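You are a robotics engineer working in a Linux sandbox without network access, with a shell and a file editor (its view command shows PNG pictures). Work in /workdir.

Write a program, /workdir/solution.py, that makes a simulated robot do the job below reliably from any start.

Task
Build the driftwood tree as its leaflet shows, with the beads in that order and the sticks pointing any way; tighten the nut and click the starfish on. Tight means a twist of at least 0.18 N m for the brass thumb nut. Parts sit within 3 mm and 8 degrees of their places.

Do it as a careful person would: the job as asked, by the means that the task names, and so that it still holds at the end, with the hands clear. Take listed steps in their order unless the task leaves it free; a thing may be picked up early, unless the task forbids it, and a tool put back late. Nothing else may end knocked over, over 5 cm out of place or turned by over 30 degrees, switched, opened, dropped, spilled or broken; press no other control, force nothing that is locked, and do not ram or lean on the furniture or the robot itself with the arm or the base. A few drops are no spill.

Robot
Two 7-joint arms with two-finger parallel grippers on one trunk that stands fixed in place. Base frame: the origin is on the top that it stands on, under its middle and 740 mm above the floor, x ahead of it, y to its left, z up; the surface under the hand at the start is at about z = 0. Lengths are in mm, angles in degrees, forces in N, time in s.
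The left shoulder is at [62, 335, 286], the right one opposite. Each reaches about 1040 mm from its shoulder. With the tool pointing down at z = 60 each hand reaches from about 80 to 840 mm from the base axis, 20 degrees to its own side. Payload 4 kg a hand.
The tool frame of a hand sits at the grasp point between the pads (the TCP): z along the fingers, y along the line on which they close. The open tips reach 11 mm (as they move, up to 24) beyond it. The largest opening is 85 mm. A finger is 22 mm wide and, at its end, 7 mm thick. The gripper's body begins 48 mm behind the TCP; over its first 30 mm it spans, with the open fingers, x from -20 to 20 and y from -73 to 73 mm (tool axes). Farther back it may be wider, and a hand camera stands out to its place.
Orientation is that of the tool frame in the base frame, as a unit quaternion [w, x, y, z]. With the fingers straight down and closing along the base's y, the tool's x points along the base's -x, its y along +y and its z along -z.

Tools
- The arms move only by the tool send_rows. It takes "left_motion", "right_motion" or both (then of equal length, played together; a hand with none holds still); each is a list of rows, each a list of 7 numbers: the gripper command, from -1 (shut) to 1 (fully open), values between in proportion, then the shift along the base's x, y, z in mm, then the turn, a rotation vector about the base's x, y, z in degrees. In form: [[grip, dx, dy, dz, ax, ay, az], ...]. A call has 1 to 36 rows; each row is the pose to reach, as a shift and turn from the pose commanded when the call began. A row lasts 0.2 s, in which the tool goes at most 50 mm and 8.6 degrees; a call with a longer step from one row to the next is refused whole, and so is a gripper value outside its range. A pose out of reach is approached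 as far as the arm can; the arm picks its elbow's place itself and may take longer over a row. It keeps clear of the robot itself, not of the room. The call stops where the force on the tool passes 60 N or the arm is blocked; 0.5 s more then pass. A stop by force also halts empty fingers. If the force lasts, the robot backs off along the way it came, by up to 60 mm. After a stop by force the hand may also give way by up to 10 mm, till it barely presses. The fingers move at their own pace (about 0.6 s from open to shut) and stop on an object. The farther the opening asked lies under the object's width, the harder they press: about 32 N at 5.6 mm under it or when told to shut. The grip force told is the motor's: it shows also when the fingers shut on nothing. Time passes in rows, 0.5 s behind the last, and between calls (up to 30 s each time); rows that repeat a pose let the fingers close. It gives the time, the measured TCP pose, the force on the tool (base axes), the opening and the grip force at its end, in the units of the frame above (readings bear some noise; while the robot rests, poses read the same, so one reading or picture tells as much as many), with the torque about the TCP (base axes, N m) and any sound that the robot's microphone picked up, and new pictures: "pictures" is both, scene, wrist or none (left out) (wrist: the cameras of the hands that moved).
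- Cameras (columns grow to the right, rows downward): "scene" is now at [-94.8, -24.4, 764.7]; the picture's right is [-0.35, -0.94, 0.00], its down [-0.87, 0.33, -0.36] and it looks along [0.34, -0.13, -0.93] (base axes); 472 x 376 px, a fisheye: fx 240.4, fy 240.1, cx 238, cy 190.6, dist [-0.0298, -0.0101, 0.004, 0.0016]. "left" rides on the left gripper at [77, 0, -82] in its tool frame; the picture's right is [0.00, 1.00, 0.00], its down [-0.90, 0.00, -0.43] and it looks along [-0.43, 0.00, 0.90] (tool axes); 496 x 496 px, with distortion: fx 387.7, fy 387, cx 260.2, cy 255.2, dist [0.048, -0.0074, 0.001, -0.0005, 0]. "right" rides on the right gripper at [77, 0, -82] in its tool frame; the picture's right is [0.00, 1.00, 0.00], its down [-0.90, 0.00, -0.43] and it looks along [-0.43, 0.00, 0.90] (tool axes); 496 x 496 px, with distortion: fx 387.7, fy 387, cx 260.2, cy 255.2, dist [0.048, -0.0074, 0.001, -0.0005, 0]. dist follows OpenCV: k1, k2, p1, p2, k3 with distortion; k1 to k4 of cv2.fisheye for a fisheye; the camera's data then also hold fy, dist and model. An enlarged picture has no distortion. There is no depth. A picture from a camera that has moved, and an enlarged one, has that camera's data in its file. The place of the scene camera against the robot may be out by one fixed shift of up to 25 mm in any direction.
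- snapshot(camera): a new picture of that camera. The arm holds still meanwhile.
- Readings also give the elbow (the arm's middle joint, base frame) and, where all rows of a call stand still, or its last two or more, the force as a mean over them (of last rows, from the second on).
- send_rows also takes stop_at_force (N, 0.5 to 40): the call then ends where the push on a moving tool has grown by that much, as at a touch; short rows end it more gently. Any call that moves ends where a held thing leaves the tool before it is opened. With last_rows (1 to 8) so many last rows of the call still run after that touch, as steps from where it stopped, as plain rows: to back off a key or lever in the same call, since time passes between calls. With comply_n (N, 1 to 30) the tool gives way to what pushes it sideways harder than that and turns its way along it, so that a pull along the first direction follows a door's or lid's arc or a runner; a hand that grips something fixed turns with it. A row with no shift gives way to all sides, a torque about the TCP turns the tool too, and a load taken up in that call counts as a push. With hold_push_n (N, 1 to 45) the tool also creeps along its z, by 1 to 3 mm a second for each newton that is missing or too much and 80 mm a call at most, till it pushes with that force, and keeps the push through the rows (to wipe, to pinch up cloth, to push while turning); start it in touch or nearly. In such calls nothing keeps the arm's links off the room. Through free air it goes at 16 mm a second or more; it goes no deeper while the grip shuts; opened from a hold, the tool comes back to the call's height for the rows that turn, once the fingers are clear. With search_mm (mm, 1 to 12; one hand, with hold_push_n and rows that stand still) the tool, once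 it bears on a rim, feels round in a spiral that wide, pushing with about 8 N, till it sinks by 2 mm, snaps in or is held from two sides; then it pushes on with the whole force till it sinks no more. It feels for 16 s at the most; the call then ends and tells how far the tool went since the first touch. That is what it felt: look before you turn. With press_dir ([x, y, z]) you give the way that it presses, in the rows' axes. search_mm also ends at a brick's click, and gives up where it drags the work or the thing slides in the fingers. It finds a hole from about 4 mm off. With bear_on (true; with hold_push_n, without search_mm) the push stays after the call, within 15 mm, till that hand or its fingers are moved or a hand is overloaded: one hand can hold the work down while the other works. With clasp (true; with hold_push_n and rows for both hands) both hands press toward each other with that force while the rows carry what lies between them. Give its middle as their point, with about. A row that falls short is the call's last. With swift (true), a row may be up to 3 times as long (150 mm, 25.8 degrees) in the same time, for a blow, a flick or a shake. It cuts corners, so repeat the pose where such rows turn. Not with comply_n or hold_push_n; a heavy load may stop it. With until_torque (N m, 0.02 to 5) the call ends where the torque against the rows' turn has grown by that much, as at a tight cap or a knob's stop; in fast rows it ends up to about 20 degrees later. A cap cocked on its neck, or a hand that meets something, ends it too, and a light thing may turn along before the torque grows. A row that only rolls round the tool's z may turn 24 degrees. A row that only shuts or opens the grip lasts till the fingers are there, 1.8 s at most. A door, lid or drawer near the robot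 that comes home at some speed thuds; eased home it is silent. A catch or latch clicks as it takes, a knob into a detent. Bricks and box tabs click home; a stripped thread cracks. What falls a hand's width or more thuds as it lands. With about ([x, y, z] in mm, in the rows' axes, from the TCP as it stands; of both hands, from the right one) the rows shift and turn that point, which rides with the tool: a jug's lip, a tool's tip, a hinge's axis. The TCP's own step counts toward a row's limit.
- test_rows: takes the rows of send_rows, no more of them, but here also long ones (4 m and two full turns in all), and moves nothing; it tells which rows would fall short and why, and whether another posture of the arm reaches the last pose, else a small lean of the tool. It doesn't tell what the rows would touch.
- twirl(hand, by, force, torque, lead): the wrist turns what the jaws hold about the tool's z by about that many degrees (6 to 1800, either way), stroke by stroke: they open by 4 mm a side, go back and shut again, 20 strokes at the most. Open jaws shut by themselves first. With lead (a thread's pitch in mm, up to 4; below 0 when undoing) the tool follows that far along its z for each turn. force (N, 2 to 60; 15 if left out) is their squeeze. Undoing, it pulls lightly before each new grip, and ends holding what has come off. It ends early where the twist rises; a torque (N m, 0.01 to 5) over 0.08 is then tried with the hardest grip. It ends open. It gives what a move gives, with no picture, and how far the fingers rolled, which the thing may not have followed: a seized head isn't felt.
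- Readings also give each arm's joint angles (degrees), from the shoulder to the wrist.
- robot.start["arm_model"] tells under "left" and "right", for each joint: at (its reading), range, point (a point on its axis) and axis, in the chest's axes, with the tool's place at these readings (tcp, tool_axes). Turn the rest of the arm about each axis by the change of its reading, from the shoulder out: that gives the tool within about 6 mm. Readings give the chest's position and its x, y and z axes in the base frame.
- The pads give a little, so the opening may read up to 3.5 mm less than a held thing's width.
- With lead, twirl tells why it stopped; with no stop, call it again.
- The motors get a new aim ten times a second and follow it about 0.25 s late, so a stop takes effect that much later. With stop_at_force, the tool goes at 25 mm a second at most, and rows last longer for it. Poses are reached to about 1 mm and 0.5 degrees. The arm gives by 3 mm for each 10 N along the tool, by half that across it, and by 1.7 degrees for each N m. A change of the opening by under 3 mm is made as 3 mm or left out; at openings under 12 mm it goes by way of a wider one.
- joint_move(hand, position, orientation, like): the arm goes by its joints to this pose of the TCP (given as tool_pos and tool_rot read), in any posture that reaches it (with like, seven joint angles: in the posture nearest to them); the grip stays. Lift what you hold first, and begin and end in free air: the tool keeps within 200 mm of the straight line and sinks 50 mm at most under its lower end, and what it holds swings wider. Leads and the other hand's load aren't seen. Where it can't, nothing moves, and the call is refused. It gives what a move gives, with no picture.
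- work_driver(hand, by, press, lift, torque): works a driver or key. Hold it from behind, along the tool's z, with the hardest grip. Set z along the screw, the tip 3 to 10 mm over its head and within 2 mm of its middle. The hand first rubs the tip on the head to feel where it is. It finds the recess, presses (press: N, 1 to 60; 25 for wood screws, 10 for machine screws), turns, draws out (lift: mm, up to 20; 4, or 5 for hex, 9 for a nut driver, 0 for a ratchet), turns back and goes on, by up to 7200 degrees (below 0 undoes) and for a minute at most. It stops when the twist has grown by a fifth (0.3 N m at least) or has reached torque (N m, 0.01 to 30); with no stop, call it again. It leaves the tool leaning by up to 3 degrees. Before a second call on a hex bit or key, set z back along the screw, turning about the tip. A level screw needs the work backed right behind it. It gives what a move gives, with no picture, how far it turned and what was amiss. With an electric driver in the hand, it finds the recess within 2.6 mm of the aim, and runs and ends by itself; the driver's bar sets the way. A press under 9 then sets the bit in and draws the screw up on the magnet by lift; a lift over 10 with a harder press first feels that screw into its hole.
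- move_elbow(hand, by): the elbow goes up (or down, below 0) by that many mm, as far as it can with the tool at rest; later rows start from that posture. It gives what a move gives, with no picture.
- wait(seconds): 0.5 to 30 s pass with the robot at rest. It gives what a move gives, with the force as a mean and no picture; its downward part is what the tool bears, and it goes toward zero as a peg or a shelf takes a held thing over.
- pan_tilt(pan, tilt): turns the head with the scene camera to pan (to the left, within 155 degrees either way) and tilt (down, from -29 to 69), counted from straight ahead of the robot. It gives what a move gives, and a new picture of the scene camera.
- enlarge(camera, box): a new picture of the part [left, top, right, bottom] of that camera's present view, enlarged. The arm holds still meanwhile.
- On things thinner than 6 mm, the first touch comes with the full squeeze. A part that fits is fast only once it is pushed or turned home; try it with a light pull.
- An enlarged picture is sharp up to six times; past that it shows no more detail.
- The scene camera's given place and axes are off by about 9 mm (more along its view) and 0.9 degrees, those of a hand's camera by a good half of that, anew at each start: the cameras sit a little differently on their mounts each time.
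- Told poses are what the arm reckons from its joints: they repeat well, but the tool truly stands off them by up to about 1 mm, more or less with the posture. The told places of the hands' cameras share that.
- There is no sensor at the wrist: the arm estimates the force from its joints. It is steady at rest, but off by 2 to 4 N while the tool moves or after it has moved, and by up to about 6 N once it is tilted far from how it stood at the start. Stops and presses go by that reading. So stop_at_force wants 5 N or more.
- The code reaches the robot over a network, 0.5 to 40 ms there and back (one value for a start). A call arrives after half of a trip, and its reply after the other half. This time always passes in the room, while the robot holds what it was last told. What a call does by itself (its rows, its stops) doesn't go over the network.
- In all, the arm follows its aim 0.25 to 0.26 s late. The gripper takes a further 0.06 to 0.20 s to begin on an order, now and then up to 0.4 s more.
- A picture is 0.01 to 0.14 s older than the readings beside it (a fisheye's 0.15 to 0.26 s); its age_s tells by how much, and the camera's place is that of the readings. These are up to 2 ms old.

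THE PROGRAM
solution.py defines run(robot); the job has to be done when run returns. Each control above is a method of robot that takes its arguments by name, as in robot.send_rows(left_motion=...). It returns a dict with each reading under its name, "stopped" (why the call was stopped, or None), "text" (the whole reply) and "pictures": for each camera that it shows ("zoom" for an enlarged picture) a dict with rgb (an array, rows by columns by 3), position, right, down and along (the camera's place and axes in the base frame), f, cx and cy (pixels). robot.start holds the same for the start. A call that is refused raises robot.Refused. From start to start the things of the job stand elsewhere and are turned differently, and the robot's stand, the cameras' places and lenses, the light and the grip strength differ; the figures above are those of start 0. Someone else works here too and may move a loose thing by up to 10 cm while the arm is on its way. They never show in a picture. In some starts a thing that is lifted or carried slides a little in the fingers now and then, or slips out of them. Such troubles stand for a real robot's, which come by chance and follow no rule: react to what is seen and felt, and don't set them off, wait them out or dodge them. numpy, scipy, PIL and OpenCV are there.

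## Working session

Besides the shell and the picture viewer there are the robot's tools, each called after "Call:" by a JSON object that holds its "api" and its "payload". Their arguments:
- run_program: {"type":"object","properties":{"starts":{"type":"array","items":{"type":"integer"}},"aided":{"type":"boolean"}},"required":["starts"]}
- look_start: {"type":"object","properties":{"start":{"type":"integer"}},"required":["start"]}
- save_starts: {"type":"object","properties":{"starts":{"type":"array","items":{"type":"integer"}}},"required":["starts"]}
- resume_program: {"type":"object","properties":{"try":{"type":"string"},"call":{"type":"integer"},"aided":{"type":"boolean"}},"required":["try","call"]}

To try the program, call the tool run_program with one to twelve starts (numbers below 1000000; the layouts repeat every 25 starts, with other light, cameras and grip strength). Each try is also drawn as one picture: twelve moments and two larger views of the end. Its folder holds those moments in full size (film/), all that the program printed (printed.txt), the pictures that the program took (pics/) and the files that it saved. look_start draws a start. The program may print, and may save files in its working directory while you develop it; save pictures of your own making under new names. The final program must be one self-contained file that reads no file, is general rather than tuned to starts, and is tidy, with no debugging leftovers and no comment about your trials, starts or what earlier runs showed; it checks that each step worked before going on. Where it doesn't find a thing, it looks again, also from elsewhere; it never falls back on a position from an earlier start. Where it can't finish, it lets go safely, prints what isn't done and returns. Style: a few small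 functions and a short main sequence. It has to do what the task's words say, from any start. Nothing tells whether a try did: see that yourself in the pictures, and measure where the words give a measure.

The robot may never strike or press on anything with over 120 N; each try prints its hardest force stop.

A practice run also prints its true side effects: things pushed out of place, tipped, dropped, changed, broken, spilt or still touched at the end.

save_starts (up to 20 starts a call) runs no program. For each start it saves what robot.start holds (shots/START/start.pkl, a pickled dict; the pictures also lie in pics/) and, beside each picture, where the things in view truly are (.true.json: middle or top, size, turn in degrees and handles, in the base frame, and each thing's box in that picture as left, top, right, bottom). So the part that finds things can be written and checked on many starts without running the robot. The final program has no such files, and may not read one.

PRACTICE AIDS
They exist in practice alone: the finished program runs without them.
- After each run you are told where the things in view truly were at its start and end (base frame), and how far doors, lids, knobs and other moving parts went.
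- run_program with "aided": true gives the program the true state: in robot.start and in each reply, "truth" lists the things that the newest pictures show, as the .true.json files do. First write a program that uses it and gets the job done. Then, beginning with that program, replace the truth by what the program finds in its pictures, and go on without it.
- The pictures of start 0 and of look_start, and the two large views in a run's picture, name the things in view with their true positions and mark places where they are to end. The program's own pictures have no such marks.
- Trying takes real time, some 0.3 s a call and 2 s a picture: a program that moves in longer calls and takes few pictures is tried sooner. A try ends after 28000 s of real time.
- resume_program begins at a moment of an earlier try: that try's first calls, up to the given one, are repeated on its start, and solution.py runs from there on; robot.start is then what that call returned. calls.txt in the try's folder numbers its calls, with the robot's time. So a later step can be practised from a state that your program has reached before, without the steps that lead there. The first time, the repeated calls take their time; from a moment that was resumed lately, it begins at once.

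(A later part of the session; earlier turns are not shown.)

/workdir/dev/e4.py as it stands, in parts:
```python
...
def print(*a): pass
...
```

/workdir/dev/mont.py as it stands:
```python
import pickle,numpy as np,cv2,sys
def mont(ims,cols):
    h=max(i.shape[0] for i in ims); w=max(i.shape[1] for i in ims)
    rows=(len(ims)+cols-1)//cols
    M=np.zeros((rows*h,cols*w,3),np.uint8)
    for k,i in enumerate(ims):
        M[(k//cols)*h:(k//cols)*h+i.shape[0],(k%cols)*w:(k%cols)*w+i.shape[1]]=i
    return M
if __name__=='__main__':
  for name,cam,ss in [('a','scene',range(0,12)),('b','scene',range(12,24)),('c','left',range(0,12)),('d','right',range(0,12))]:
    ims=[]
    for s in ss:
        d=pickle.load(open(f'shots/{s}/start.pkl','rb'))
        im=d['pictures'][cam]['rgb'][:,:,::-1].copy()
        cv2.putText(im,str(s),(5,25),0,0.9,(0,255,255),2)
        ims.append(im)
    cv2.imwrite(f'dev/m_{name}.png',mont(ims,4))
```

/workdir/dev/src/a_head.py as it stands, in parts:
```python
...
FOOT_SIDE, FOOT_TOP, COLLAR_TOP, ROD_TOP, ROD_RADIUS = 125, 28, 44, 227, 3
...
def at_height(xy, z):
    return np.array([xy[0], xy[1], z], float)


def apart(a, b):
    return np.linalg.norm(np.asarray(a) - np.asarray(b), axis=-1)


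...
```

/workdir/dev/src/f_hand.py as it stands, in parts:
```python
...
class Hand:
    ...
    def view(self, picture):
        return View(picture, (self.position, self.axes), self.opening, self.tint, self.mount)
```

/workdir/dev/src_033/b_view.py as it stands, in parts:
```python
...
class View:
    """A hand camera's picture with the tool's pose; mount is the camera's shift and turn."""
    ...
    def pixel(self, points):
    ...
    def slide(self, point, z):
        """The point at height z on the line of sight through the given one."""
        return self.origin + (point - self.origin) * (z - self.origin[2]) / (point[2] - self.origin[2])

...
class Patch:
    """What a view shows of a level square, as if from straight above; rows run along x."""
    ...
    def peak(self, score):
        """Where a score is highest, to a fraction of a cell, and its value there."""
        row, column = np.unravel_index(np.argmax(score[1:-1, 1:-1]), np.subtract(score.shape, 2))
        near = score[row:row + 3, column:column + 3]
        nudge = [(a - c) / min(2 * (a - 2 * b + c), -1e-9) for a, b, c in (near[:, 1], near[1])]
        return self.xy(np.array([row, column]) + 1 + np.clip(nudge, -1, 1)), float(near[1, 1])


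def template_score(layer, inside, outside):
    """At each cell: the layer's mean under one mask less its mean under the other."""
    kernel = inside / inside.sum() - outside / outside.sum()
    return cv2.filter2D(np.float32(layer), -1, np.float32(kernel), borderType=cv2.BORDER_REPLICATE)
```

Call:
{"api": "run_program", "payload": {"starts": [358,359,363,369,372,362,364,350,351,353,360,366]}}

```text
start 358: the program ran to its end; ended at 1023 s after 500 calls; force stops 0; side effects: none; picture: runs/037_start358/film.png
truly, at the start (base frame, mm): stone foot middle [280.0, -57.0, 114.0], turned -115.0 degrees; longest driftwood stick middle [490.0, 166.0, 8.0], turned -171.0 degrees; green sea glass bead middle [491.0, -211.0, 6.0], turned 10.0 degrees; long driftwood stick middle [268.0, -277.0, 8.0], turned -92.0 degrees; blue sea glass bead middle [261.0, -409.0, 6.0], turned -115.0 degrees; longish driftwood stick middle [174.0, 126.0, 8.0], turned -111.0 degrees; white sea glass bead middle [374.0, -258.0, 6.0], turned 149.0 degrees; shortish driftwood stick middle [156.0, -284.0, 8.0], turned -85.0 degrees; brown sea glass bead middle [424.0, -268.0, 6.0], turned 56.0 degrees; short driftwood stick middle [283.0, 208.0, 8.0], turned 75.0 degrees; teal sea glass bead middle [509.0, -377.0, 6.0], turned 0.0 degrees; shortest driftwood stick middle [425.0, -40.0, 8.0], turned -113.0 degrees; brass thumb nut middle [321.0, -258.0, 6.0], turned -125.0 degrees; starfish topper middle [433.0, -371.0, 8.0], turned 50.0 degrees; driftwood tree leaflet middle [635.0, -160.0, 133.0], turned -90.0 degrees
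truly, at the end (base frame, mm): stone foot middle [281.0, -57.0, 114.0], turned -115.0 degrees; longest driftwood stick middle [281.0, -57.0, 52.0], turned -45.0 degrees; long driftwood stick middle [281.0, -56.0, 80.0], turned -45.0 degrees; longish driftwood stick middle [281.0, -55.0, 108.0], turned 59.0 degrees; shortish driftwood stick middle [281.0, -57.0, 136.0], turned -120.0 degrees; short driftwood stick middle [280.0, -57.0, 164.0], turned -119.0 degrees; shortest driftwood stick middle [280.0, -57.0, 192.0], turned -135.0 degrees; brass thumb nut middle [281.0, -57.0, 205.0], turned -103.0 degrees; starfish topper middle [281.0, -57.0, 247.0], turned -41.0 degrees; keeper cottage middle [270.0, 535.0, 19.0], turned -90.0 degrees

start 359: the program ran to its end; ended at 1310 s after 655 calls; force stops 0; side effects: none; picture: runs/037_start359/film.png
truly, at the start (base frame, mm): stone foot middle [333.0, 3.0, 114.0], turned -92.0 degrees; longest driftwood stick middle [444.0, 217.0, 8.0], turned 77.0 degrees; green sea glass bead middle [440.0, -126.0, 6.0], turned 174.0 degrees; long driftwood stick middle [193.0, -225.0, 8.0], turned 85.0 degrees; blue sea glass bead middle [406.0, -343.0, 6.0], turned -167.0 degrees; longish driftwood stick middle [220.0, 290.0, 8.0], turned 47.0 degrees; white sea glass bead middle [401.0, -232.0, 6.0], turned 108.0 degrees; shortish driftwood stick middle [522.0, -280.0, 8.0], turned -139.0 degrees; brown sea glass bead middle [333.0, -135.0, 6.0], turned 79.0 degrees; short driftwood stick middle [184.0, -31.0, 8.0], turned 72.0 degrees; shortest driftwood stick middle [275.0, 126.0, 8.0], turned 169.0 degrees; brass thumb nut middle [452.0, 25.0, 6.0], turned 10.0 degrees; starfish topper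 middle [315.0, -222.0, 8.0], turned -39.0 degrees; driftwood tree leaflet middle [631.0, 10.0, 133.0], turned -90.0 degrees
truly, at the end (base frame, mm): stone foot middle [333.0, 3.0, 114.0], turned -92.0 degrees; longest driftwood stick middle [333.0, 3.0, 52.0], turned 45.0 degrees; long driftwood stick middle [333.0, 3.0, 80.0], turned 151.0 degrees; longish driftwood stick middle [332.0, 4.0, 108.0], turned 150.0 degrees; shortish driftwood stick middle [333.0, 4.0, 136.0], turned -30.0 degrees; short driftwood stick middle [332.0, 4.0, 164.0], turned 150.0 degrees; shortest driftwood stick middle [333.0, 2.0, 192.0], turned -60.0 degrees; brass thumb nut middle [333.0, 3.0, 205.0], turned -11.0 degrees; starfish topper middle [333.0, 3.0, 247.0], turned -152.0 degrees; palm trunk middle [260.0, 545.0, 37.0], turned -90.0 degrees; palm trunk middle [260.0, 485.0, 37.0], turned -90.0 degrees
189 it slipped out of the fingers
342 it is not where it was
451 it slipped out of the fingers
509 it slipped out of the fingers

start 363: the program ran to its end; ended at 1199 s after 597 calls; force stops 0; side effects: none; picture: runs/037_start363/film.png
truly, at the start (base frame, mm): stone foot middle [309.0, 28.0, 114.0], turned -96.0 degrees; longest driftwood stick middle [107.0, 101.0, 8.0], turned 94.0 degrees; green sea glass bead middle [379.0, 132.0, 6.0], turned -121.0 degrees; long driftwood stick middle [300.0, -92.0, 8.0], turned -171.0 degrees; longish driftwood stick middle [497.0, 320.0, 8.0], turned -93.0 degrees; shortish driftwood stick middle [434.0, -293.0, 8.0], turned 88.0 degrees; brown sea glass bead middle [511.0, -279.0, 6.0], turned 34.0 degrees; short driftwood stick middle [291.0, 212.0, 8.0], turned -97.0 degrees; shortest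 driftwood stick middle [248.0, 408.0, 8.0], turned -158.0 degrees; brass thumb nut middle [489.0, 39.0, 6.0], turned -145.0 degrees; starfish topper middle [456.0, -136.0, 8.0], turned -73.0 degrees; driftwood tree leaflet middle [635.0, 13.0, 133.0], turned -90.0 degrees
truly, at the end (base frame, mm): stone foot middle [309.0, 28.0, 114.0], turned -96.0 degrees; longest driftwood stick middle [308.0, 28.0, 52.0], turned -29.0 degrees; long driftwood stick middle [308.0, 28.0, 80.0], turned 45.0 degrees; longish driftwood stick middle [309.0, 28.0, 108.0], turned -45.0 degrees; shortish driftwood stick middle [308.0, 27.0, 136.0], turned 135.0 degrees; short driftwood stick middle [308.0, 27.0, 164.0], turned -119.0 degrees; shortest driftwood stick middle [310.0, 27.0, 192.0], turned -45.0 degrees; brass thumb nut middle [309.0, 28.0, 205.0], turned -167.0 degrees; starfish topper middle [309.0, 28.0, 247.0], turned 154.0 degrees; palm trunk middle [260.0, 545.0, 37.0], turned -90.0 degrees; palm trunk middle [260.0, 485.0, 37.0], turned -90.0 degrees; palm crown middle [350.0, 519.0, 15.0], turned -90.0 degrees
128 joint_move was refused: it found no way there; nothing moved
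199 it slipped out of the fingers
468 it slipped out of the fingers
511 it slipped out of the fingers

start 369: the program ran to its end; ended at 1191 s after 579 calls; force stops 0; side effects: none; picture: runs/037_start369/film.png
truly, at the start (base frame, mm): stone foot middle [298.0, -62.0, 114.0], turned 37.0 degrees; longest driftwood stick middle [534.0, 188.0, 8.0], turned -20.0 degrees; green sea glass bead middle [390.0, -372.0, 6.0], turned 125.0 degrees; long driftwood stick middle [179.0, -360.0, 8.0], turned 78.0 degrees; blue sea glass bead middle [270.0, -459.0, 6.0], turned 45.0 degrees; longish driftwood stick middle [151.0, 199.0, 8.0], turned -128.0 degrees; white sea glass bead middle [479.0, -271.0, 6.0], turned -50.0 degrees; shortish driftwood stick middle [267.0, -268.0, 8.0], turned 97.0 degrees; brown sea glass bead middle [484.0, -393.0, 6.0], turned 80.0 degrees; short driftwood stick middle [441.0, -24.0, 8.0], turned -71.0 degrees; shortest driftwood stick middle [318.0, 99.0, 8.0], turned 20.0 degrees; brass thumb nut middle [185.0, -181.0, 6.0], turned -13.0 degrees; starfish topper middle [375.0, -236.0, 8.0], turned 53.0 degrees; driftwood tree leaflet middle [632.0, -140.0, 133.0], turned -88.0 degrees
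truly, at the end (base frame, mm): stone foot middle [299.0, -62.0, 114.0], turned 37.0 degrees; longest driftwood stick middle [299.0, -61.0, 52.0], turned 150.0 degrees; long driftwood stick middle [299.0, -62.0, 80.0], turned 134.0 degrees; longish driftwood stick middle [298.0, -63.0, 108.0], turned -120.0 degrees; shortish driftwood stick middle [298.0, -63.0, 136.0], turned 135.0 degrees; short driftwood stick middle [300.0, -63.0, 164.0], turned -45.0 degrees; shortest driftwood stick middle [299.0, -61.0, 192.0], turned 44.0 degrees; brass thumb nut middle [299.0, -62.0, 205.0], turned -5.0 degrees; starfish topper middle [299.0, -62.0, 247.0], turned -150.0 degrees; keeper cottage middle [270.0, 535.0, 19.0], turned -90.0 degrees
115 it is not where it was
145 it is not where it was
182 it cannot be gripped as it lies
284 it is not where it was

start 372: the program ran to its end; ended at 1424 s after 687 calls; force stops 0; side effects: none; picture: runs/037_start372/film.png
truly, at the start (base frame, mm): stone foot middle [276.0, 12.0, 114.0], turned -91.0 degrees; longest driftwood stick middle [426.0, 257.0, 8.0], turned 97.0 degrees; green sea glass bead middle [394.0, 51.0, 6.0], turned -165.0 degrees; long driftwood stick middle [219.0, -252.0, 8.0], turned 93.0 degrees; blue sea glass bead middle [431.0, -227.0, 6.0], turned -108.0 degrees; longish driftwood stick middle [279.0, 143.0, 8.0], turned 0.0 degrees; white sea glass bead middle [372.0, -186.0, 6.0], turned -144.0 degrees; shortish driftwood stick middle [149.0, -10.0, 8.0], turned 72.0 degrees; short driftwood stick middle [59.0, 149.0, 8.0], turned 139.0 degrees; teal sea glass bead middle [515.0, -291.0, 6.0], turned 149.0 degrees; shortest driftwood stick middle [214.0, 408.0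, 8.0], turned -28.0 degrees; brass thumb nut middle [442.0, 54.0, 6.0], turned 85.0 degrees; starfish topper middle [359.0, -108.0, 8.0], turned -86.0 degrees; driftwood tree leaflet middle [572.0, 26.0, 133.0], turned -90.0 degrees
truly, at the end (base frame, mm): stone foot middle [276.0, 12.0, 114.0], turned -91.0 degrees; longest driftwood stick middle [426.0, 257.0, 8.0], turned 97.0 degrees; long driftwood stick middle [219.0, -252.0, 8.0], turned 93.0 degrees; blue sea glass bead middle [431.0, -227.0, 6.0], turned -108.0 degrees; longish driftwood stick middle [279.0, 143.0, 8.0], turned 0.0 degrees; white sea glass bead middle [372.0, -186.0, 6.0], turned -144.0 degrees; shortish driftwood stick middle [149.0, -10.0, 8.0], turned 72.0 degrees; brown sea glass bead middle [287.0, -143.0, 6.0], turned -35.0 degrees; short driftwood stick middle [59.0, 149.0, 8.0], turned 139.0 degrees; teal sea glass bead middle [515.0, -291.0, 6.0], turned 149.0 degrees; shortest driftwood stick middle [214.0, 408.0, 8.0], turned -28.0 degrees; starfish topper middle [359.0, -108.0, 8.0], turned -86.0 degrees; palm trunk middle [210.0, 545.0, 37.0], turned -90.0 degrees
57 the sights of the rod's tip disagree
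114 the sights of the rod's tip disagree
171 the sights of the rod's tip disagree
228 the sights of the rod's tip disagree
285 the sights of the rod's tip disagree
342 the sights of the rod's tip disagree
399 the sights of the rod's tip disagree
456 the sights of the rod's tip disagree
513 the sights of the rod's tip disagree
570 the sights of the rod's tip disagree
627 the sights of the rod's tip disagree
684 the sights of the rod's tip disagree
Stopped: the sights of the rod's tip disagree. Not fitted: longest stick, green bead, long stick, blue bead, longish stick, white bead, shortish stick, brown bead, short stick, teal bead, shortest stick, nut, starfish

start 362: the program ran to its end; ended at 1051 s after 496 calls; force stops 0; side effects: none; picture: runs/037_start362/film.png
truly, at the start (base frame, mm): stone foot middle [194.0, -411.0, 114.0], turned -4.0 degrees; longest driftwood stick middle [422.0, -101.0, 8.0], turned 65.0 degrees; green sea glass bead middle [505.0, -619.0, 6.0], turned 164.0 degrees; long driftwood stick middle [151.0, -658.0, 8.0], turned 68.0 degrees; blue sea glass bead middle [486.0, -461.0, 6.0], turned -50.0 degrees; longish driftwood stick middle [231.0, -155.0, 8.0], turned -92.0 degrees; white sea glass bead middle [362.0, -649.0, 6.0], turned 90.0 degrees; shortish driftwood stick middle [377.0, -528.0, 8.0], turned -64.0 degrees; brown sea glass bead middle [304.0, -421.0, 6.0], turned 130.0 degrees; short driftwood stick middle [224.0, -305.0, 8.0], turned 176.0 degrees; teal sea glass bead middle [584.0, -643.0, 6.0], turned -175.0 degrees; shortest driftwood stick middle [255.0, -3.0, 8.0], turned 52.0 degrees; brass thumb nut middle [424.0, -314.0, 6.0], turned 99.0 degrees; starfish topper middle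 [400.0, -393.0, 8.0], turned 86.0 degrees; driftwood tree leaflet middle [631.0, -346.0, 133.0], turned -87.0 degrees; palm crown middle [445.0, 119.0, 15.0], turned -90.0 degrees
truly, at the end (base frame, mm): stone foot middle [194.0, -411.0, 114.0], turned -4.0 degrees; longest driftwood stick middle [194.0, -410.0, 52.0], turned 121.0 degrees; long driftwood stick middle [194.0, -410.0, 80.0], turned -60.0 degrees; longish driftwood stick middle [194.0, -409.0, 108.0], turned 120.0 degrees; shortish driftwood stick middle [194.0, -411.0, 136.0], turned -135.0 degrees; short driftwood stick middle [194.0, -409.0, 164.0], turned 60.0 degrees; shortest driftwood stick middle [194.0, -409.0, 192.0], turned 60.0 degrees; brass thumb nut middle [194.0, -411.0, 205.0], turned 14.0 degrees; starfish topper middle [194.0, -411.0, 247.0], turned -27.0 degrees

start 364: the program ran to its end; ended at 977 s after 484 calls; force stops 0; side effects: none; picture: runs/037_start364/film.png
truly, at the start (base frame, mm): stone foot middle [296.0, 4.0, 114.0], turned 105.0 degrees; longest driftwood stick middle [419.0, 255.0, 8.0], turned 90.0 degrees; green sea glass bead middle [430.0, 74.0, 6.0], turned -146.0 degrees; long driftwood stick middle [49.0, -126.0, 8.0], turned -174.0 degrees; longish driftwood stick middle [199.0, 252.0, 8.0], turned 94.0 degrees; shortish driftwood stick middle [484.0, -321.0, 8.0], turned 131.0 degrees; brown sea glass bead middle [372.0, -311.0, 6.0], turned -126.0 degrees; short driftwood stick middle [307.0, 157.0, 8.0], turned -89.0 degrees; shortest driftwood stick middle [333.0, 341.0, 8.0], turned -71.0 degrees; starfish topper middle [126.0, -17.0, 8.0], turned 95.0 degrees; driftwood tree leaflet middle [580.0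, -13.0, 133.0], turned -93.0 degrees
truly, at the end (base frame, mm): stone foot middle [295.0, 4.0, 114.0], turned 105.0 degrees; longest driftwood stick middle [296.0, 4.0, 52.0], turned 135.0 degrees; long driftwood stick middle [296.0, 3.0, 80.0], turned 135.0 degrees; longish driftwood stick middle [296.0, 5.0, 108.0], turned 29.0 degrees; shortish driftwood stick middle [295.0, 3.0, 136.0], turned 135.0 degrees; short driftwood stick middle [296.0, 3.0, 164.0], turned -45.0 degrees; shortest driftwood stick middle [297.0, 3.0, 192.0], turned -46.0 degrees; brass thumb nut middle [295.0, 4.0, 205.0], turned 135.0 degrees; starfish topper middle [295.0, 4.0, 247.0], turned -25.0 degrees; cottage roof middle [330.0, 585.0, 22.0], turned -90.0 degrees

start 350: the program ran to its end; ended at 980 s after 477 calls; force stops 0; side effects: none; picture: runs/037_start350/film.png
truly, at the start (base frame, mm): stone foot middle [306.0, -57.0, 114.0], turned -87.0 degrees; longest driftwood stick middle [452.0, 123.0, 8.0], turned -81.0 degrees; green sea glass bead middle [451.0, -472.0, 6.0], turned -167.0 degrees; long driftwood stick middle [175.0, -268.0, 8.0], turned 85.0 degrees; longish driftwood stick middle [190.0, 49.0, 8.0], turned -97.0 degrees; white sea glass bead middle [436.0, -225.0, 6.0], turned 9.0 degrees; shortish driftwood stick middle [352.0, -302.0, 8.0], turned 152.0 degrees; short driftwood stick middle [350.0, 241.0, 8.0], turned -74.0 degrees; shortest driftwood stick middle [152.0, 192.0, 8.0], turned 46.0 degrees; brass thumb nut middle [465.0, -66.0, 6.0], turned 88.0 degrees; starfish topper middle [521.0, -385.0, 8.0], turned -97.0 degrees; driftwood tree leaflet middle [637.0, -60.0, 133.0], turned -89.0 degrees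; palm crown middle [445.0, 419.0, 15.0], turned -90.0 degrees; palm trunk middle [260.0, 385.0, 37.0], turned -90.0 degrees; palm crown middle [350.0, 419.0, 15.0], turned -90.0 degrees
truly, at the end (base frame, mm): stone foot middle [306.0, -57.0, 114.0], turned -87.0 degrees; longest driftwood stick middle [306.0, -56.0, 52.0], turned -119.0 degrees; long driftwood stick middle [306.0, -57.0, 80.0], turned 60.0 degrees; longish driftwood stick middle [305.0, -57.0, 108.0], turned -121.0 degrees; shortish driftwood stick middle [306.0, -56.0, 136.0], turned 60.0 degrees; short driftwood stick middle [307.0, -58.0, 164.0], turned -60.0 degrees; shortest driftwood stick middle [307.0, -55.0, 192.0], turned 59.0 degrees; brass thumb nut middle [306.0, -57.0, 205.0], turned 67.0 degrees; starfish topper middle [306.0, -57.0, 247.0], turned -41.0 degrees; keeper cottage middle [270.0, 535.0, 19.0], turned -90.0 degrees

start 351: the program ran to its end; ended at 1132 s after 554 calls; force stops 0; side effects: none; picture: runs/037_start351/film.png
truly, at the start (base frame, mm): stone foot middle [173.0, 51.0, 114.0], turned 7.0 degrees; longest driftwood stick middle [430.0, 183.0, 8.0], turned -99.0 degrees; green sea glass bead middle [397.0, -61.0, 6.0], turned 170.0 degrees; long driftwood stick middle [260.0, -205.0, 8.0], turned -88.0 degrees; blue sea glass bead middle [380.0, -309.0, 6.0], turned 38.0 degrees; longish driftwood stick middle [350.0, 162.0, 8.0], turned -85.0 degrees; white sea glass bead middle [527.0, -355.0, 6.0], turned 51.0 degrees; shortish driftwood stick middle [390.0, -180.0, 8.0], turned -175.0 degrees; brown sea glass bead middle [146.0, -230.0, 6.0], turned -18.0 degrees; short driftwood stick middle [166.0, 237.0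, 8.0], turned 86.0 degrees; teal sea glass bead middle [91.0, -53.0, 6.0], turned -92.0 degrees; shortest driftwood stick middle [318.0, 374.0, 8.0], turned 60.0 degrees; brass thumb nut middle [289.0, -27.0, 6.0], turned -41.0 degrees; starfish topper middle [385.0, 11.0, 8.0], turned 120.0 degrees; driftwood tree leaflet middle [607.0, -30.0, 133.0], turned -95.0 degrees
truly, at the end (base frame, mm): stone foot middle [173.0, 51.0, 114.0], turned 7.0 degrees; longest driftwood stick middle [173.0, 52.0, 52.0], turned -165.0 degrees; long driftwood stick middle [173.0, 51.0, 80.0], turned 180.0 degrees; longish driftwood stick middle [172.0, 52.0, 108.0], turned -166.0 degrees; shortish driftwood stick middle [172.0, 52.0, 136.0], turned 15.0 degrees; short driftwood stick middle [172.0, 52.0, 164.0], turned 149.0 degrees; shortest driftwood stick middle [172.0, 50.0, 192.0], turned -152.0 degrees; brass thumb nut middle [173.0, 51.0, 205.0], turned -50.0 degrees; starfish topper middle [173.0, 51.0, 247.0], turned -122.0 degrees; palm trunk middle [260.0, 545.0, 37.0], turned -90.0 degrees; palm trunk middle [260.0, 485.0, 37.0], turned -90.0 degrees
172 it slipped out of the fingers
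321 it slipped out of the fingers
407 it slipped out of the fingers

start 353: the program ran to its end; ended at 1030 s after 511 calls; force stops 0; side effects: none; picture: runs/037_start353/film.png
truly, at the start (base frame, mm): stone foot middle [325.0, -62.0, 114.0], turned -91.0 degrees; longest driftwood stick middle [458.0, 162.0, 8.0], turned 96.0 degrees; green sea glass bead middle [468.0, -160.0, 6.0], turned 46.0 degrees; long driftwood stick middle [261.0, -288.0, 8.0], turned -93.0 degrees; blue sea glass bead middle [580.0, -467.0, 6.0], turned -31.0 degrees; longish driftwood stick middle [89.0, 158.0, 8.0], turned -179.0 degrees; white sea glass bead middle [443.0, -335.0, 6.0], turned 6.0 degrees; shortish driftwood stick middle [430.0, -403.0, 8.0], turned -16.0 degrees; short driftwood stick middle [311.0, 116.0, 8.0], turned -84.0 degrees; teal sea glass bead middle [486.0, -96.0, 6.0], turned 173.0 degrees; shortest driftwood stick middle [94.0, 33.0, 8.0], turned -116.0 degrees; brass thumb nut middle [164.0, -181.0, 6.0], turned 178.0 degrees; starfish topper middle [359.0, -222.0, 8.0], turned 155.0 degrees; driftwood tree leaflet middle [631.0, -90.0, 133.0], turned -90.0 degrees
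truly, at the end (base frame, mm): stone foot middle [324.0, -62.0, 114.0], turned -91.0 degrees; longest driftwood stick middle [325.0, -62.0, 52.0], turned 46.0 degrees; long driftwood stick middle [325.0, -62.0, 80.0], turned -45.0 degrees; longish driftwood stick middle [324.0, -62.0, 108.0], turned 134.0 degrees; shortish driftwood stick middle [326.0, -61.0, 136.0], turned -45.0 degrees; short driftwood stick middle [325.0, -63.0, 164.0], turned -60.0 degrees; shortest driftwood stick middle [323.0, -61.0, 192.0], turned 135.0 degrees; brass thumb nut middle [324.0, -62.0, 205.0], turned -174.0 degrees; starfish topper middle [324.0, -62.0, 247.0], turned -26.0 degrees; keeper cottage middle [270.0, 535.0, 19.0], turned -90.0 degrees
476 it is not seen on the tree

start 360: the program ran to its end; ended at 867 s after 422 calls; force stops 0; side effects: none; picture: runs/037_start360/film.png
truly, at the start (base frame, mm): stone foot middle [319.0, -389.0, 114.0], turned -87.0 degrees; longest driftwood stick middle [475.0, -87.0, 8.0], turned 54.0 degrees; green sea glass bead middle [347.0, -601.0, 6.0], turned 132.0 degrees; long driftwood stick middle [143.0, -633.0, 8.0], turned -154.0 degrees; blue sea glass bead middle [460.0, -415.0, 6.0], turned 23.0 degrees; longish driftwood stick middle [256.0, -179.0, 8.0], turned -86.0 degrees; white sea glass bead middle [386.0, -496.0, 6.0], turned -26.0 degrees; brown sea glass bead middle [357.0, -667.0, 6.0], turned 106.0 degrees; short driftwood stick middle [313.0, -151.0, 8.0], turned -84.0 degrees; teal sea glass bead middle [304.0, -519.0, 6.0], turned -13.0 degrees; shortest driftwood stick middle [313.0, -22.0, 8.0], turned 141.0 degrees; starfish topper middle [422.0, -248.0, 8.0], turned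 86.0 degrees; palm crown middle [445.0, 119.0, 15.0], turned -90.0 degrees; driftwood tree leaflet middle [598.0, -437.0, 133.0], turned -92.0 degrees; palm crown middle [350.0, 119.0, 15.0], turned -90.0 degrees; sand snowman middle [475.0, 225.0, 27.0], turned -90.0 degrees
truly, at the end (base frame, mm): stone foot middle [319.0, -389.0, 114.0], turned -87.0 degrees; longest driftwood stick middle [320.0, -388.0, 52.0], turned 60.0 degrees; long driftwood stick middle [320.0, -388.0, 80.0], turned -120.0 degrees; longish driftwood stick middle [318.0, -390.0, 108.0], turned -120.0 degrees; shortish driftwood stick middle [318.0, -389.0, 136.0], turned 120.0 degrees; short driftwood stick middle [319.0, -390.0, 164.0], turned -90.0 degrees; shortest driftwood stick middle [319.0, -387.0, 192.0], turned 89.0 degrees; brass thumb nut middle [319.0, -389.0, 205.0], turned 10.0 degrees; starfish topper middle [319.0, -389.0, 247.0], turned 25.0 degrees

start 366: the program ran to its end; ended at 1144 s after 572 calls; force stops 0; side effects: none; picture: runs/037_start366/film.png
truly, at the start (base frame, mm): stone foot middle [195.0, -281.0, 114.0], turned 91.0 degrees; longest driftwood stick middle [307.0, 138.0, 8.0], turned -6.0 degrees; long driftwood stick middle [318.0, -392.0, 8.0], turned 1.0 degrees; blue sea glass bead middle [329.0, -451.0, 6.0], turned -87.0 degrees; longish driftwood stick middle [167.0, -104.0, 8.0], turned -104.0 degrees; white sea glass bead middle [467.0, -305.0, 6.0], turned 121.0 degrees; shortish driftwood stick middle [503.0, -454.0, 8.0], turned 160.0 degrees; brown sea glass bead middle [593.0, -549.0, 6.0], turned -77.0 degrees; short driftwood stick middle [377.0, -154.0, 8.0], turned -24.0 degrees; shortest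 driftwood stick middle [470.0, -91.0, 8.0], turned -98.0 degrees; brass thumb nut middle [122.0, 49.0, 6.0], turned 161.0 degrees; starfish topper middle [330.0, -13.0, 8.0], turned 154.0 degrees; driftwood tree leaflet middle [641.0, -159.0, 133.0], turned -91.0 degrees
truly, at the end (base frame, mm): stone foot middle [195.0, -281.0, 114.0], turned 91.0 degrees; longest driftwood stick middle [195.0, -281.0, 52.0], turned -124.0 degrees; long driftwood stick middle [195.0, -281.0, 80.0], turned -45.0 degrees; longish driftwood stick middle [195.0, -279.0, 108.0], turned 75.0 degrees; shortish driftwood stick middle [195.0, -280.0, 136.0], turned -45.0 degrees; short driftwood stick middle [194.0, -283.0, 164.0], turned -90.0 degrees; shortest driftwood stick middle [194.0, -281.0, 192.0], turned -135.0 degrees; brass thumb nut middle [195.0, -281.0, 205.0], turned 65.0 degrees; starfish topper middle [195.0, -281.0, 247.0], turned -44.0 degrees
215 it slipped out of the fingers
444 it slipped out of the fingers
```

```bash
cd /workdir
grep -n -E "mount|stance|SETBACK" runs/037_start372/dev.txt | sed -n 10,50p | cut -c1-260; cat dev/show.py; cat dev/ctx.sh
```

```text
25:   stance right cost 0.2 head 20.0 tilt 25 [ 380. -560.  450.] [ 59  -9 101  83 -13  84  63]
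27:   stance left cost 0.1 head 285.0 tilt 0 [307.1  20.8 272. ] [52 12  0 83  0 85 23]
31:   stance left cost 0.5 head 75.0 tilt 0 [307.1   4.2 272. ] [  83   17   42   81  -11   86 -117]
35:   stance left cost 1.4 head 180.0 tilt 0 [276.2 -19.5 272. ] [ 30  17 -41  81  11  87 110]
39:   mount [  1.1   0.2  -3.7  -0.    0.   -0.3 275.8  11.7] [-0.  -0.   0.1 -0.1 -0.2  0.  -0.  -0.1  0.   0.2 -0.1  0.2  0.2 -0.2]
40:   stance right cost 0.1 head 105.0 tilt 0 [244.8   3.4 272. ] [62 10  0 86  0 84 43]
45:   stance right cost 0.5 head 315.0 tilt 0 [253.1 -10.9 272. ] [  59    9    0   87    0   84 -104]
49:   stance right cost 1.5 head 210.0 tilt 0 [291.8 -16.  272. ] [ 19  15 -47  84  11  86 144]
53:   mount [  1.1  -0.4   3.1  -0.   -0.9  -0.3 275.4  11.9] [-0.1  0.1 -0.6 -0.3  1.4  7.2 -0.1  0.1  0.  -0.1  0.2  0.1 -0.2 -0.2]
54:   SETBACK the sights of the rod's tip disagree
58:   stance left cost 0.2 head -20.0 tilt 25 [230. 330. 450.] [ -6 -36   7 106  -9  88  31]
61:   stance left cost 0.3 head -20.0 tilt 25 [200. 120. 450.] [ 33 -24 -26 101   5  81 -38]
63:   stance left cost 0.1 head -20.0 tilt 25 [430.  70. 450.] [ 42   2   0  83  10  71 -23]
65:   stance left cost 0.2 head -20.0 tilt 25 [430. 320. 450.] [ 42 -12  36  94   1  72  15]
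67:   stance left cost 0.2 head -20.0 tilt 25 [380. 560. 450.] [ 59  -9 101  83 -13  84  63]
70:   stance right cost 0.2 head 20.0 tilt 25 [ 230. -330.  450.] [ -6 -36   7 106  -9  88  31]
73:   stance right cost 0.3 head 20.0 tilt 25 [ 200. -120.  450.] [ 33 -24 -26 101   5  81 -38]
75:   stance right cost 0.1 head 20.0 tilt 25 [430. -70. 450.] [ 42   2   0  83  10  71 -23]
77:   stance right cost 0.2 head 20.0 tilt 25 [ 430. -320.  450.] [ 42 -12  36  94   1  72  15]
79:   stance right cost 0.2 head 20.0 tilt 25 [ 380. -560.  450.] [ 59  -9 101  83 -13  84  63]
81:   stance left cost 0.1 head 285.0 tilt 0 [306.7  20.  272. ] [52 12  0 83  0 85 23]
85:   stance left cost 0.5 head 75.0 tilt 0 [306.7   3.4 272. ] [  83   17   41   81  -11   86 -118]
89:   stance left cost 1.4 head 180.0 tilt 0 [275.8 -20.3 272. ] [ 30  17 -41  81  11  87 110]
93:   mount [  1.    0.3  -2.8   0.    0.1  -0.2 275.8  11.7] [ 0.  -0.  -0.   0.1 -0.  -0.1  0.  -0.  -0.   0.1  0.  -0.1  0.   0. ]
94:   stance right cost 0.1 head 105.0 tilt 0 [244.9   3.4 272. ] [62 10  0 86  0 84 43]
99:   stance right cost 0.6 head 270.0 tilt 0 [243.8  11.7 272. ] [  99   14   48   85  -11   86 -141]
103:   stance right cost 1.5 head 0.0 tilt 0 [275.8  43.7 272. ] [ 36  19 -36  77  11  88 -71]
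107:   mount [  1.1   0.4   5.9   0.3  -1.    0.5 275.5  11.4] [-0.1 -0.1 -0.2 -0.2  2.4  7.4  0.1  0.  -0.  -0.4 -0.1  0.1 -0.1  0. ]
108:   SETBACK the sights of the rod's tip disagree
112:   stance left cost 0.2 head -20.0 tilt 25 [230. 330. 450.] [ -6 -36   7 106  -9  88  31]
115:   stance left cost 0.3 head -20.0 tilt 25 [200. 120. 450.] [ 33 -24 -26 101   5  81 -38]
117:   stance left cost 0.1 head -20.0 tilt 25 [430.  70. 450.] [ 42   2   0  83  10  71 -23]
119:   stance left cost 0.2 head -20.0 tilt 25 [430. 320. 450.] [ 42 -12  36  94   1  72  15]
121:   stance left cost 0.2 head -20.0 tilt 25 [380. 560. 450.] [ 59  -9 101  83 -13  84  63]
124:   stance right cost 0.2 head 20.0 tilt 25 [ 230. -330.  450.] [ -6 -36   7 106  -9  88  31]
127:   stance right cost 0.3 head 20.0 tilt 25 [ 200. -120.  450.] [ 33 -24 -26 101   5  81 -38]
129:   stance right cost 0.1 head 20.0 tilt 25 [430. -70. 450.] [ 42   2   0  83  10  71 -23]
131:   stance right cost 0.2 head 20.0 tilt 25 [ 430. -320.  450.] [ 42 -12  36  94   1  72  15]
133:   stance right cost 0.2 head 20.0 tilt 25 [ 380. -560.  450.] [ 59  -9 101  83 -13  84  63]
135:   stance left cost 0.1 head 285.0 tilt 0 [306.7  19.9 272. ] [52 12  0 83  0 85 23]
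139:   stance left cost 0.5 head 75.0 tilt 0 [306.7   3.4 272. ] [  83   17   41   81  -11   86 -118]
# show.py RUN n n n ... : logged views by call number
import pickle,cv2,sys,numpy as np
from mont import mont
ims=[]
for a in sys.argv[1:]:
    if '_' in a: L={e['n']:e for e in pickle.load(open(f'/workdir/runs/{a}/log.pkl','rb'))}; continue
    e=L[int(a)]; im=cv2.resize(e['picture']['rgb'][...,::-1],(420,420),interpolation=cv2.INTER_AREA); cv2.putText(im,'%s %s %s'%(a,e['hand'],e['tag'].split('<')[0]),(3,13),0,0.45,(0,255,255),1); ims.append(im)
cv2.imwrite('/workdir/dev/m.png',mont(ims,min(4,len(ims))))
#!/bin/bash
# ctx.sh RUN N [before] [after]: dev.txt lines round call N
f=/workdir/runs/$1/dev.txt; n=$(grep -n "^$2 " $f | head -1 | cut -d: -f1); sed -n "$((n-${3:-8})),$((n+${4:-2}))p" $f | sed -E 's/<(_go|go|persist|fetch)//g; s/ +/ /g; s/\[ /[/g; s/; the commanded pose.*//; s/stopped in row ([0-9]+) \([a-z]+ hand\): /R\1 /; s/the force on the tool changed by as much as was asked/TOUCH/; s/ t [0-9.]+//' | cut -c1-${W:-170}
```

```bash
cd /workdir; sed -n 40,53p runs/037_start372/dev.txt | cut -c1-150; cd dev; python3 - <<'E'
import pickle
L=pickle.load(open('/workdir/runs/037_start372/log.pkl','rb'))
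print([(e['n'],e['hand'][0],e['tag'].split('<')[0]) for e in L][:30])
E
python3 show.py 037_start372 47 49 51 53 55 57
```

```text
   stance right cost 0.1 head 105.0 tilt 0 [244.8   3.4 272. ] [62 10  0 86  0 84 43]
42 l rise<swing<park<go<_go t 91.8 [276.2 -19.4 360.3] w 85.2 F [-1.2 -1.8 -1.2] q [ 30  17 -40  80  11  86 111] 
43 l hop<swing<park<go<_go t 96.5 [329.7 560.3 460. ] w 85.2 F [ 1.1 -1.9 -1.6] q [-50 -10   2  93 -13  76  32] 
44 r hop<swing<go<_go<circle_rod t 102.0 [245.1   3.6 360. ] w 85.2 F [ 1.1 -0.6 -1.1] q [57  9 -4 86  1 84 43] 
46 r move<circle_rod<calibrate<persist t 103.2 [244.5   3.6 272. ] w 85.2 F [ 0.3  1.  -0.5] q [59 12 -2 99  1 68 44] 
   stance right cost 0.5 head 315.0 tilt 0 [253.1 -10.9 272. ] [  59    9    0   87    0   84 -104]
48 r rise<swing<go<_go<circle_rod t 104.4 [244.8   3.6 360.1] w 85.2 F [ 1.   1.2 -1.8] q [58  9 -3 86  0 84 44] 
49 r hop<swing<go<_go<circle_rod t 112.5 [252.8 -10.7 360.2] w 85.2 F [ 0.5  1.5 -1.2] q [  59    8    1   88    0   84 -104] 
51 r move<circle_rod<calibrate<persist t 113.7 [252.8 -11.2 271.6] w 85.2 F [ 0.1 -0.4 -0.5] q [  59   11    0  101    0   68 -104] 
   stance right cost 1.5 head 210.0 tilt 0 [291.8 -16.  272. ] [ 19  15 -47  84  11  86 144]
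53 r rise<swing<go<_go<circle_rod t 114.9 [253.5 -10.8 360.3] w 85.2 F [-0.2  0.4 -1.2] q [  58    8    0   88    0   84 -104] 
54 r hop<swing<go<_go<circle_rod t 128.0 [291.2 -16.  359.8] w 85.2 F [ 1.   1.  -0.9] q [ 18  16 -47  84  11  85 145] 
56 r move<circle_rod<calibrate<persist t 129.2 [291.7 -15.7 271.6] w 85.2 F [-0.4  1.2  0. ] q [ 19  19 -46  97  14  70 142] 
   mount [  1.1  -0.4   3.1  -0.   -0.9  -0.3 275.4  11.9] [-0.1  0.1 -0.6 -0.3  1.4  7.2 -0.1  0.1  0.  -0.1  0.2  0.1 -0.2 -0.2]
[(6, 'l', 'tour'), (8, 'l', 'tour'), (10, 'l', 'tour'), (12, 'l', 'tour'), (14, 'l', 'tour'), (18, 'r', 'tour'), (20, 'r', 'tour'), (22, 'r', 'tour'), (24, 'r', 'tour'), (26, 'r', 'tour'), (29, 'l', 'sight_rod'), (31, 'l', 'sight_rod'), (34, 'l', 'sight_rod'), (36, 'l', 'sight_rod'), (39, 'l', 'sight_rod'), (41, 'l', 'sight_rod'), (45, 'r', 'sight_rod'), (47, 'r', 'sight_rod'), (50, 'r', 'sight_rod'), (52, 'r', 'sight_rod'), (55, 'r', 'sight_rod'), (57, 'r', 'sight_rod'), (63, 'l', 'tour'), (65, 'l', 'tour'), (67, 'l', 'tour'), (69, 'l', 'tour'), (71, 'l', 'tour'), (75, 'r', 'tour'), (77, 'r', 'tour'), (79, 'r', 'tour')]Traceback (most recent call last):
  File "/workdir/dev/show.py", line 7, in <module>
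    e=L[int(a)]; im=cv2.resize(e['picture']['rgb'][...,::-1],(420,420),interpolation=cv2.INTER_AREA); cv2.putText(im,'%s %s %s'%(a,e['hand'],e['tag'].split('<')[0]),(3,13),0,0.45,(0,255,255),1); ims.append(im)
      ~^^^^^^^^
KeyError: 49
```

```bash
cd /workdir/dev; python3 show.py 037_start372 45 47 50 52 55 57 39 41
```

```text
(no output)
```

View /workdir/dev/m.png

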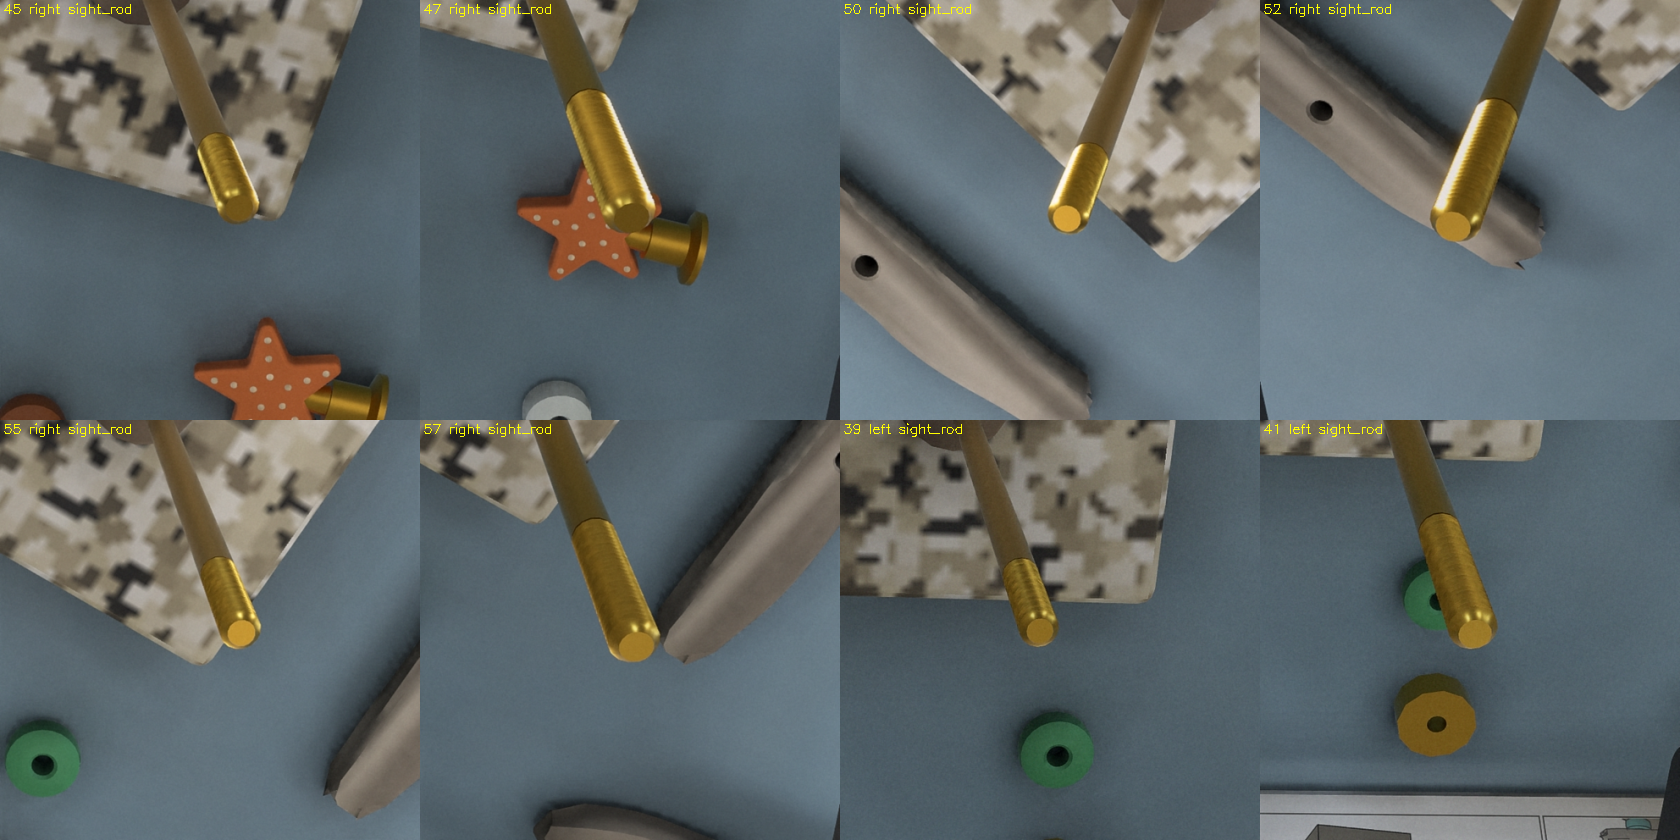

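```bash
cd /workdir/dev; cat t_cal.py | head -40; cat data.py | head -30; ls ../runs | tail -40 | tr '\n' ' '; nproc
```

```text
from t_find import *
from mont import mont
def fit_mount(sights):
    def errors(guess):
        tip=at_height(guess[6:],ROD_TOP-1)
        miss=[(v.adjust(v.tint[:2],guess[:6]).pixel(tip)-px)*apart(tip,v.origin)/v.picture['f'] for v,px,_ in sights]
        return np.concatenate([np.ravel(miss)/0.3,guess[:6]/[4,4,4,.5,.5,.5]])
    f=least_squares(errors,np.r_[np.zeros(6),sights[-1][2]],loss='soft_l1')
    return f.x[:6],f.x[6:],f.fun[:-6]*0.3
ims=[]
for name,L in logs():
    T={tname(k):v for k,v in L[-1][1].items()}
    s=name
    for h in('left','right'):
        S=[(r,st) for t,r,st in L if t=='survey' and h in r['pictures']]
        tint=table_tint([pic(r) for r,_ in S])
        C=[(L[i+1][1],L[i][2],L[i][1]) for i in range(len(L)-1) if L[i][0]=='cal' and h in L[i][1]['pictures']]
        sights=[];miss=0
        for r,st,full in C:
            v=View(pic(r),pose(st,h),85,tint)
            xy=find_rod_tip(v,np.array(T['stone foot']['centre'][:2]),16)
            if xy is None: miss+=1; continue
            px=v.pixel(at_height(xy,ROD_TOP-1)); sights.append((v,px,xy))
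            if h=='left' and len(ims)<60 and len(sights) in(1,2,3):
                im=pic(r)['rgb'][...,::-1].copy(); cv2.drawMarker(im,tuple(map(int,px)),(0,0,255),0,12); ims.append(cv2.getRectSubPix(im,(150,150),tuple(map(float,px))))
        if len(sights)<3: s+=' few'; continue
        m,xy,res=fit_mount(sights)
        E=[]
        for r,st in S:
            v=View(pic(r),pose(st,h),85,tint,m)
            E+=[apart(pl.xy,T[p[0].name]['centre'][:2]) for p,pl in find_parts(v,v.origin[:2],300,1.25) if len(p)==1 and p[0] in BEADS+[NUT]]
        s+=' | miss %d res %.2f tip %s far %.1f'%(miss,abs(res).max(),(xy-T['stone foot']['centre'][:2]).round(1),np.median(E) if E else -1)
    print(s)
cv2.imwrite('/workdir/dev/m.png',mont(ims,12))
import pickle,glob,numpy as np
def logs(pats=('007_*','008_*','009_*')):
    for p in pats:
        for f in sorted(glob.glob(f'/workdir/runs/{p}/log.pkl')):
            yield f.split('/')[-2],pickle.load(open(f,'rb'))
def pic(r): return list(r['pictures'].values())[0]
032_start267 032_start273 033_start300 033_start302 033_start307 033_start308 033_start309 033_start311 033_start312 033_start313 033_start315 033_start318 033_start319 033_start320 034_start308 035_start309 036_start308 036_start311 036_start319 036_start321 036_start322 036_start324 036_start329 036_start333 036_start334 036_start336 036_start339 036_start344 037_start350 037_start351 037_start353 037_start358 037_start359 037_start360 037_start362 037_start363 037_start364 037_start366 037_start369 037_start372 2
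```

```bash
cd /workdir/dev; cat > t_tip.py <<'E'
import pickle,glob,sys,numpy as np,cv2,os
src=''.join(open(f).read() for f in sorted(glob.glob('/workdir/dev/src/*.py'))); dbg=lambda *a:0
exec(src)
from mont import mont
if not os.path.exists('/tmp/tips.pkl') or 'new' in sys.argv:
    D=[]
    for f in sorted(glob.glob('/workdir/runs/03[3-9]_*/log.pkl')+glob.glob('/workdir/runs/04*_*/log.pkl')):
        for e in pickle.load(open(f,'rb')):
            if e['tag'].startswith('sight_rod'): e['run']=f.split('/')[-2]; D.append(e)
    pickle.dump(D,open('/tmp/tips.pkl','wb'))
D=pickle.load(open('/tmp/tips.pkl','rb'))
def V(e): return View(e['picture'],e['pose'],e['opening'],e['tint'],e['mount'])
def tip(view,xy,half,brassf):
    patch = Patch(view, at_height(xy, ROD_TOP - 1), half, 0.15, fingers=True)
    brassy = np.nan_to_num(brassf(patch.tint))
    tail = view.slide(at_height(xy, ROD_TOP - 13), patch.z)[:2] - xy
    offsets = patch.offsets(12)
    along = offsets @ tail / (tail @ tail)
    off_axis = apart(offsets, np.clip(along, 0, 1)[..., None] * tail)
    edge, ahead = np.clip((ROD_RADIUS - off_axis) / patch.step + 0.5, 0, 1), along < 1
    return patch.peak(template_score(brassy, edge * ahead, (1 - edge) * ahead * (off_axis < 5)))
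old=lambda t: np.clip((-t[...,1]-0.3)/0.3,0,1)
def show(es,marks):
    ims=[]
    for e,ms in zip(es,marks):
        v=V(e); im=e['picture']['rgb'][...,::-1].copy()
        for m,c in zip(ms,((0,0,255),(255,0,255),(0,255,0))):
            if m is not None: cv2.drawMarker(im,tuple(map(int,v.pixel(at_height(m,ROD_TOP-1)))),c,0,25,2)
        im=cv2.resize(im,(260,260),interpolation=cv2.INTER_AREA); cv2.putText(im,e['run'][1:3]+e['run'][9:]+' %d'%e['n'],(3,13),0,0.45,(0,255,255),1); ims.append(im)
    cv2.imwrite('/workdir/dev/m.png',mont(ims,6))
E
cat > /tmp/t1.py <<'E'
exec(open('t_tip.py').read())
print(len(D))
new=lambda t: np.clip((-t[...,1]-0.3-np.maximum(2*(t[...,0]-0.45),0)-np.maximum(-2*t[...,0],0))/0.3,0,1)
R=[]
for e in D:
    c,h=e['args']; v=V(e)
    a,sa=tip(v,c[:2],h-8,old); b,sb=tip(v,c[:2],h-8,new); R.append((a,sa,b,sb))
d=np.array([apart(r[0],r[2]) for r in R]); sa=np.array([r[1] for r in R]); sb=np.array([r[3] for r in R])
print(np.percentile(d,[50,90,99]),np.percentile(sa,[0,1,5,50]),np.percentile(sb,[0,1,5,50]))
I=[i for i in np.argsort(np.minimum(sa,sb)-d)[:24]]
for i in I: print(D[i]['run'],D[i]['n'],round(d[i],1),round(sa[i],2),round(sb[i],2))
show([D[i] for i in I],[(R[i][0],R[i][2]) for i in I])
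E
time python3 /tmp/t1.py new
```

```text
Traceback (most recent call last):
  File "/tmp/t1.py", line 1, in <module>
    exec(open('t_tip.py').read())
    ~~~~^^^^^^^^^^^^^^^^^^^^^^^^^
  File "<string>", line 4, in <module>
ModuleNotFoundError: No module named 'mont'

real	0m0.691s
user	0m0.630s
sys	0m0.111s
```

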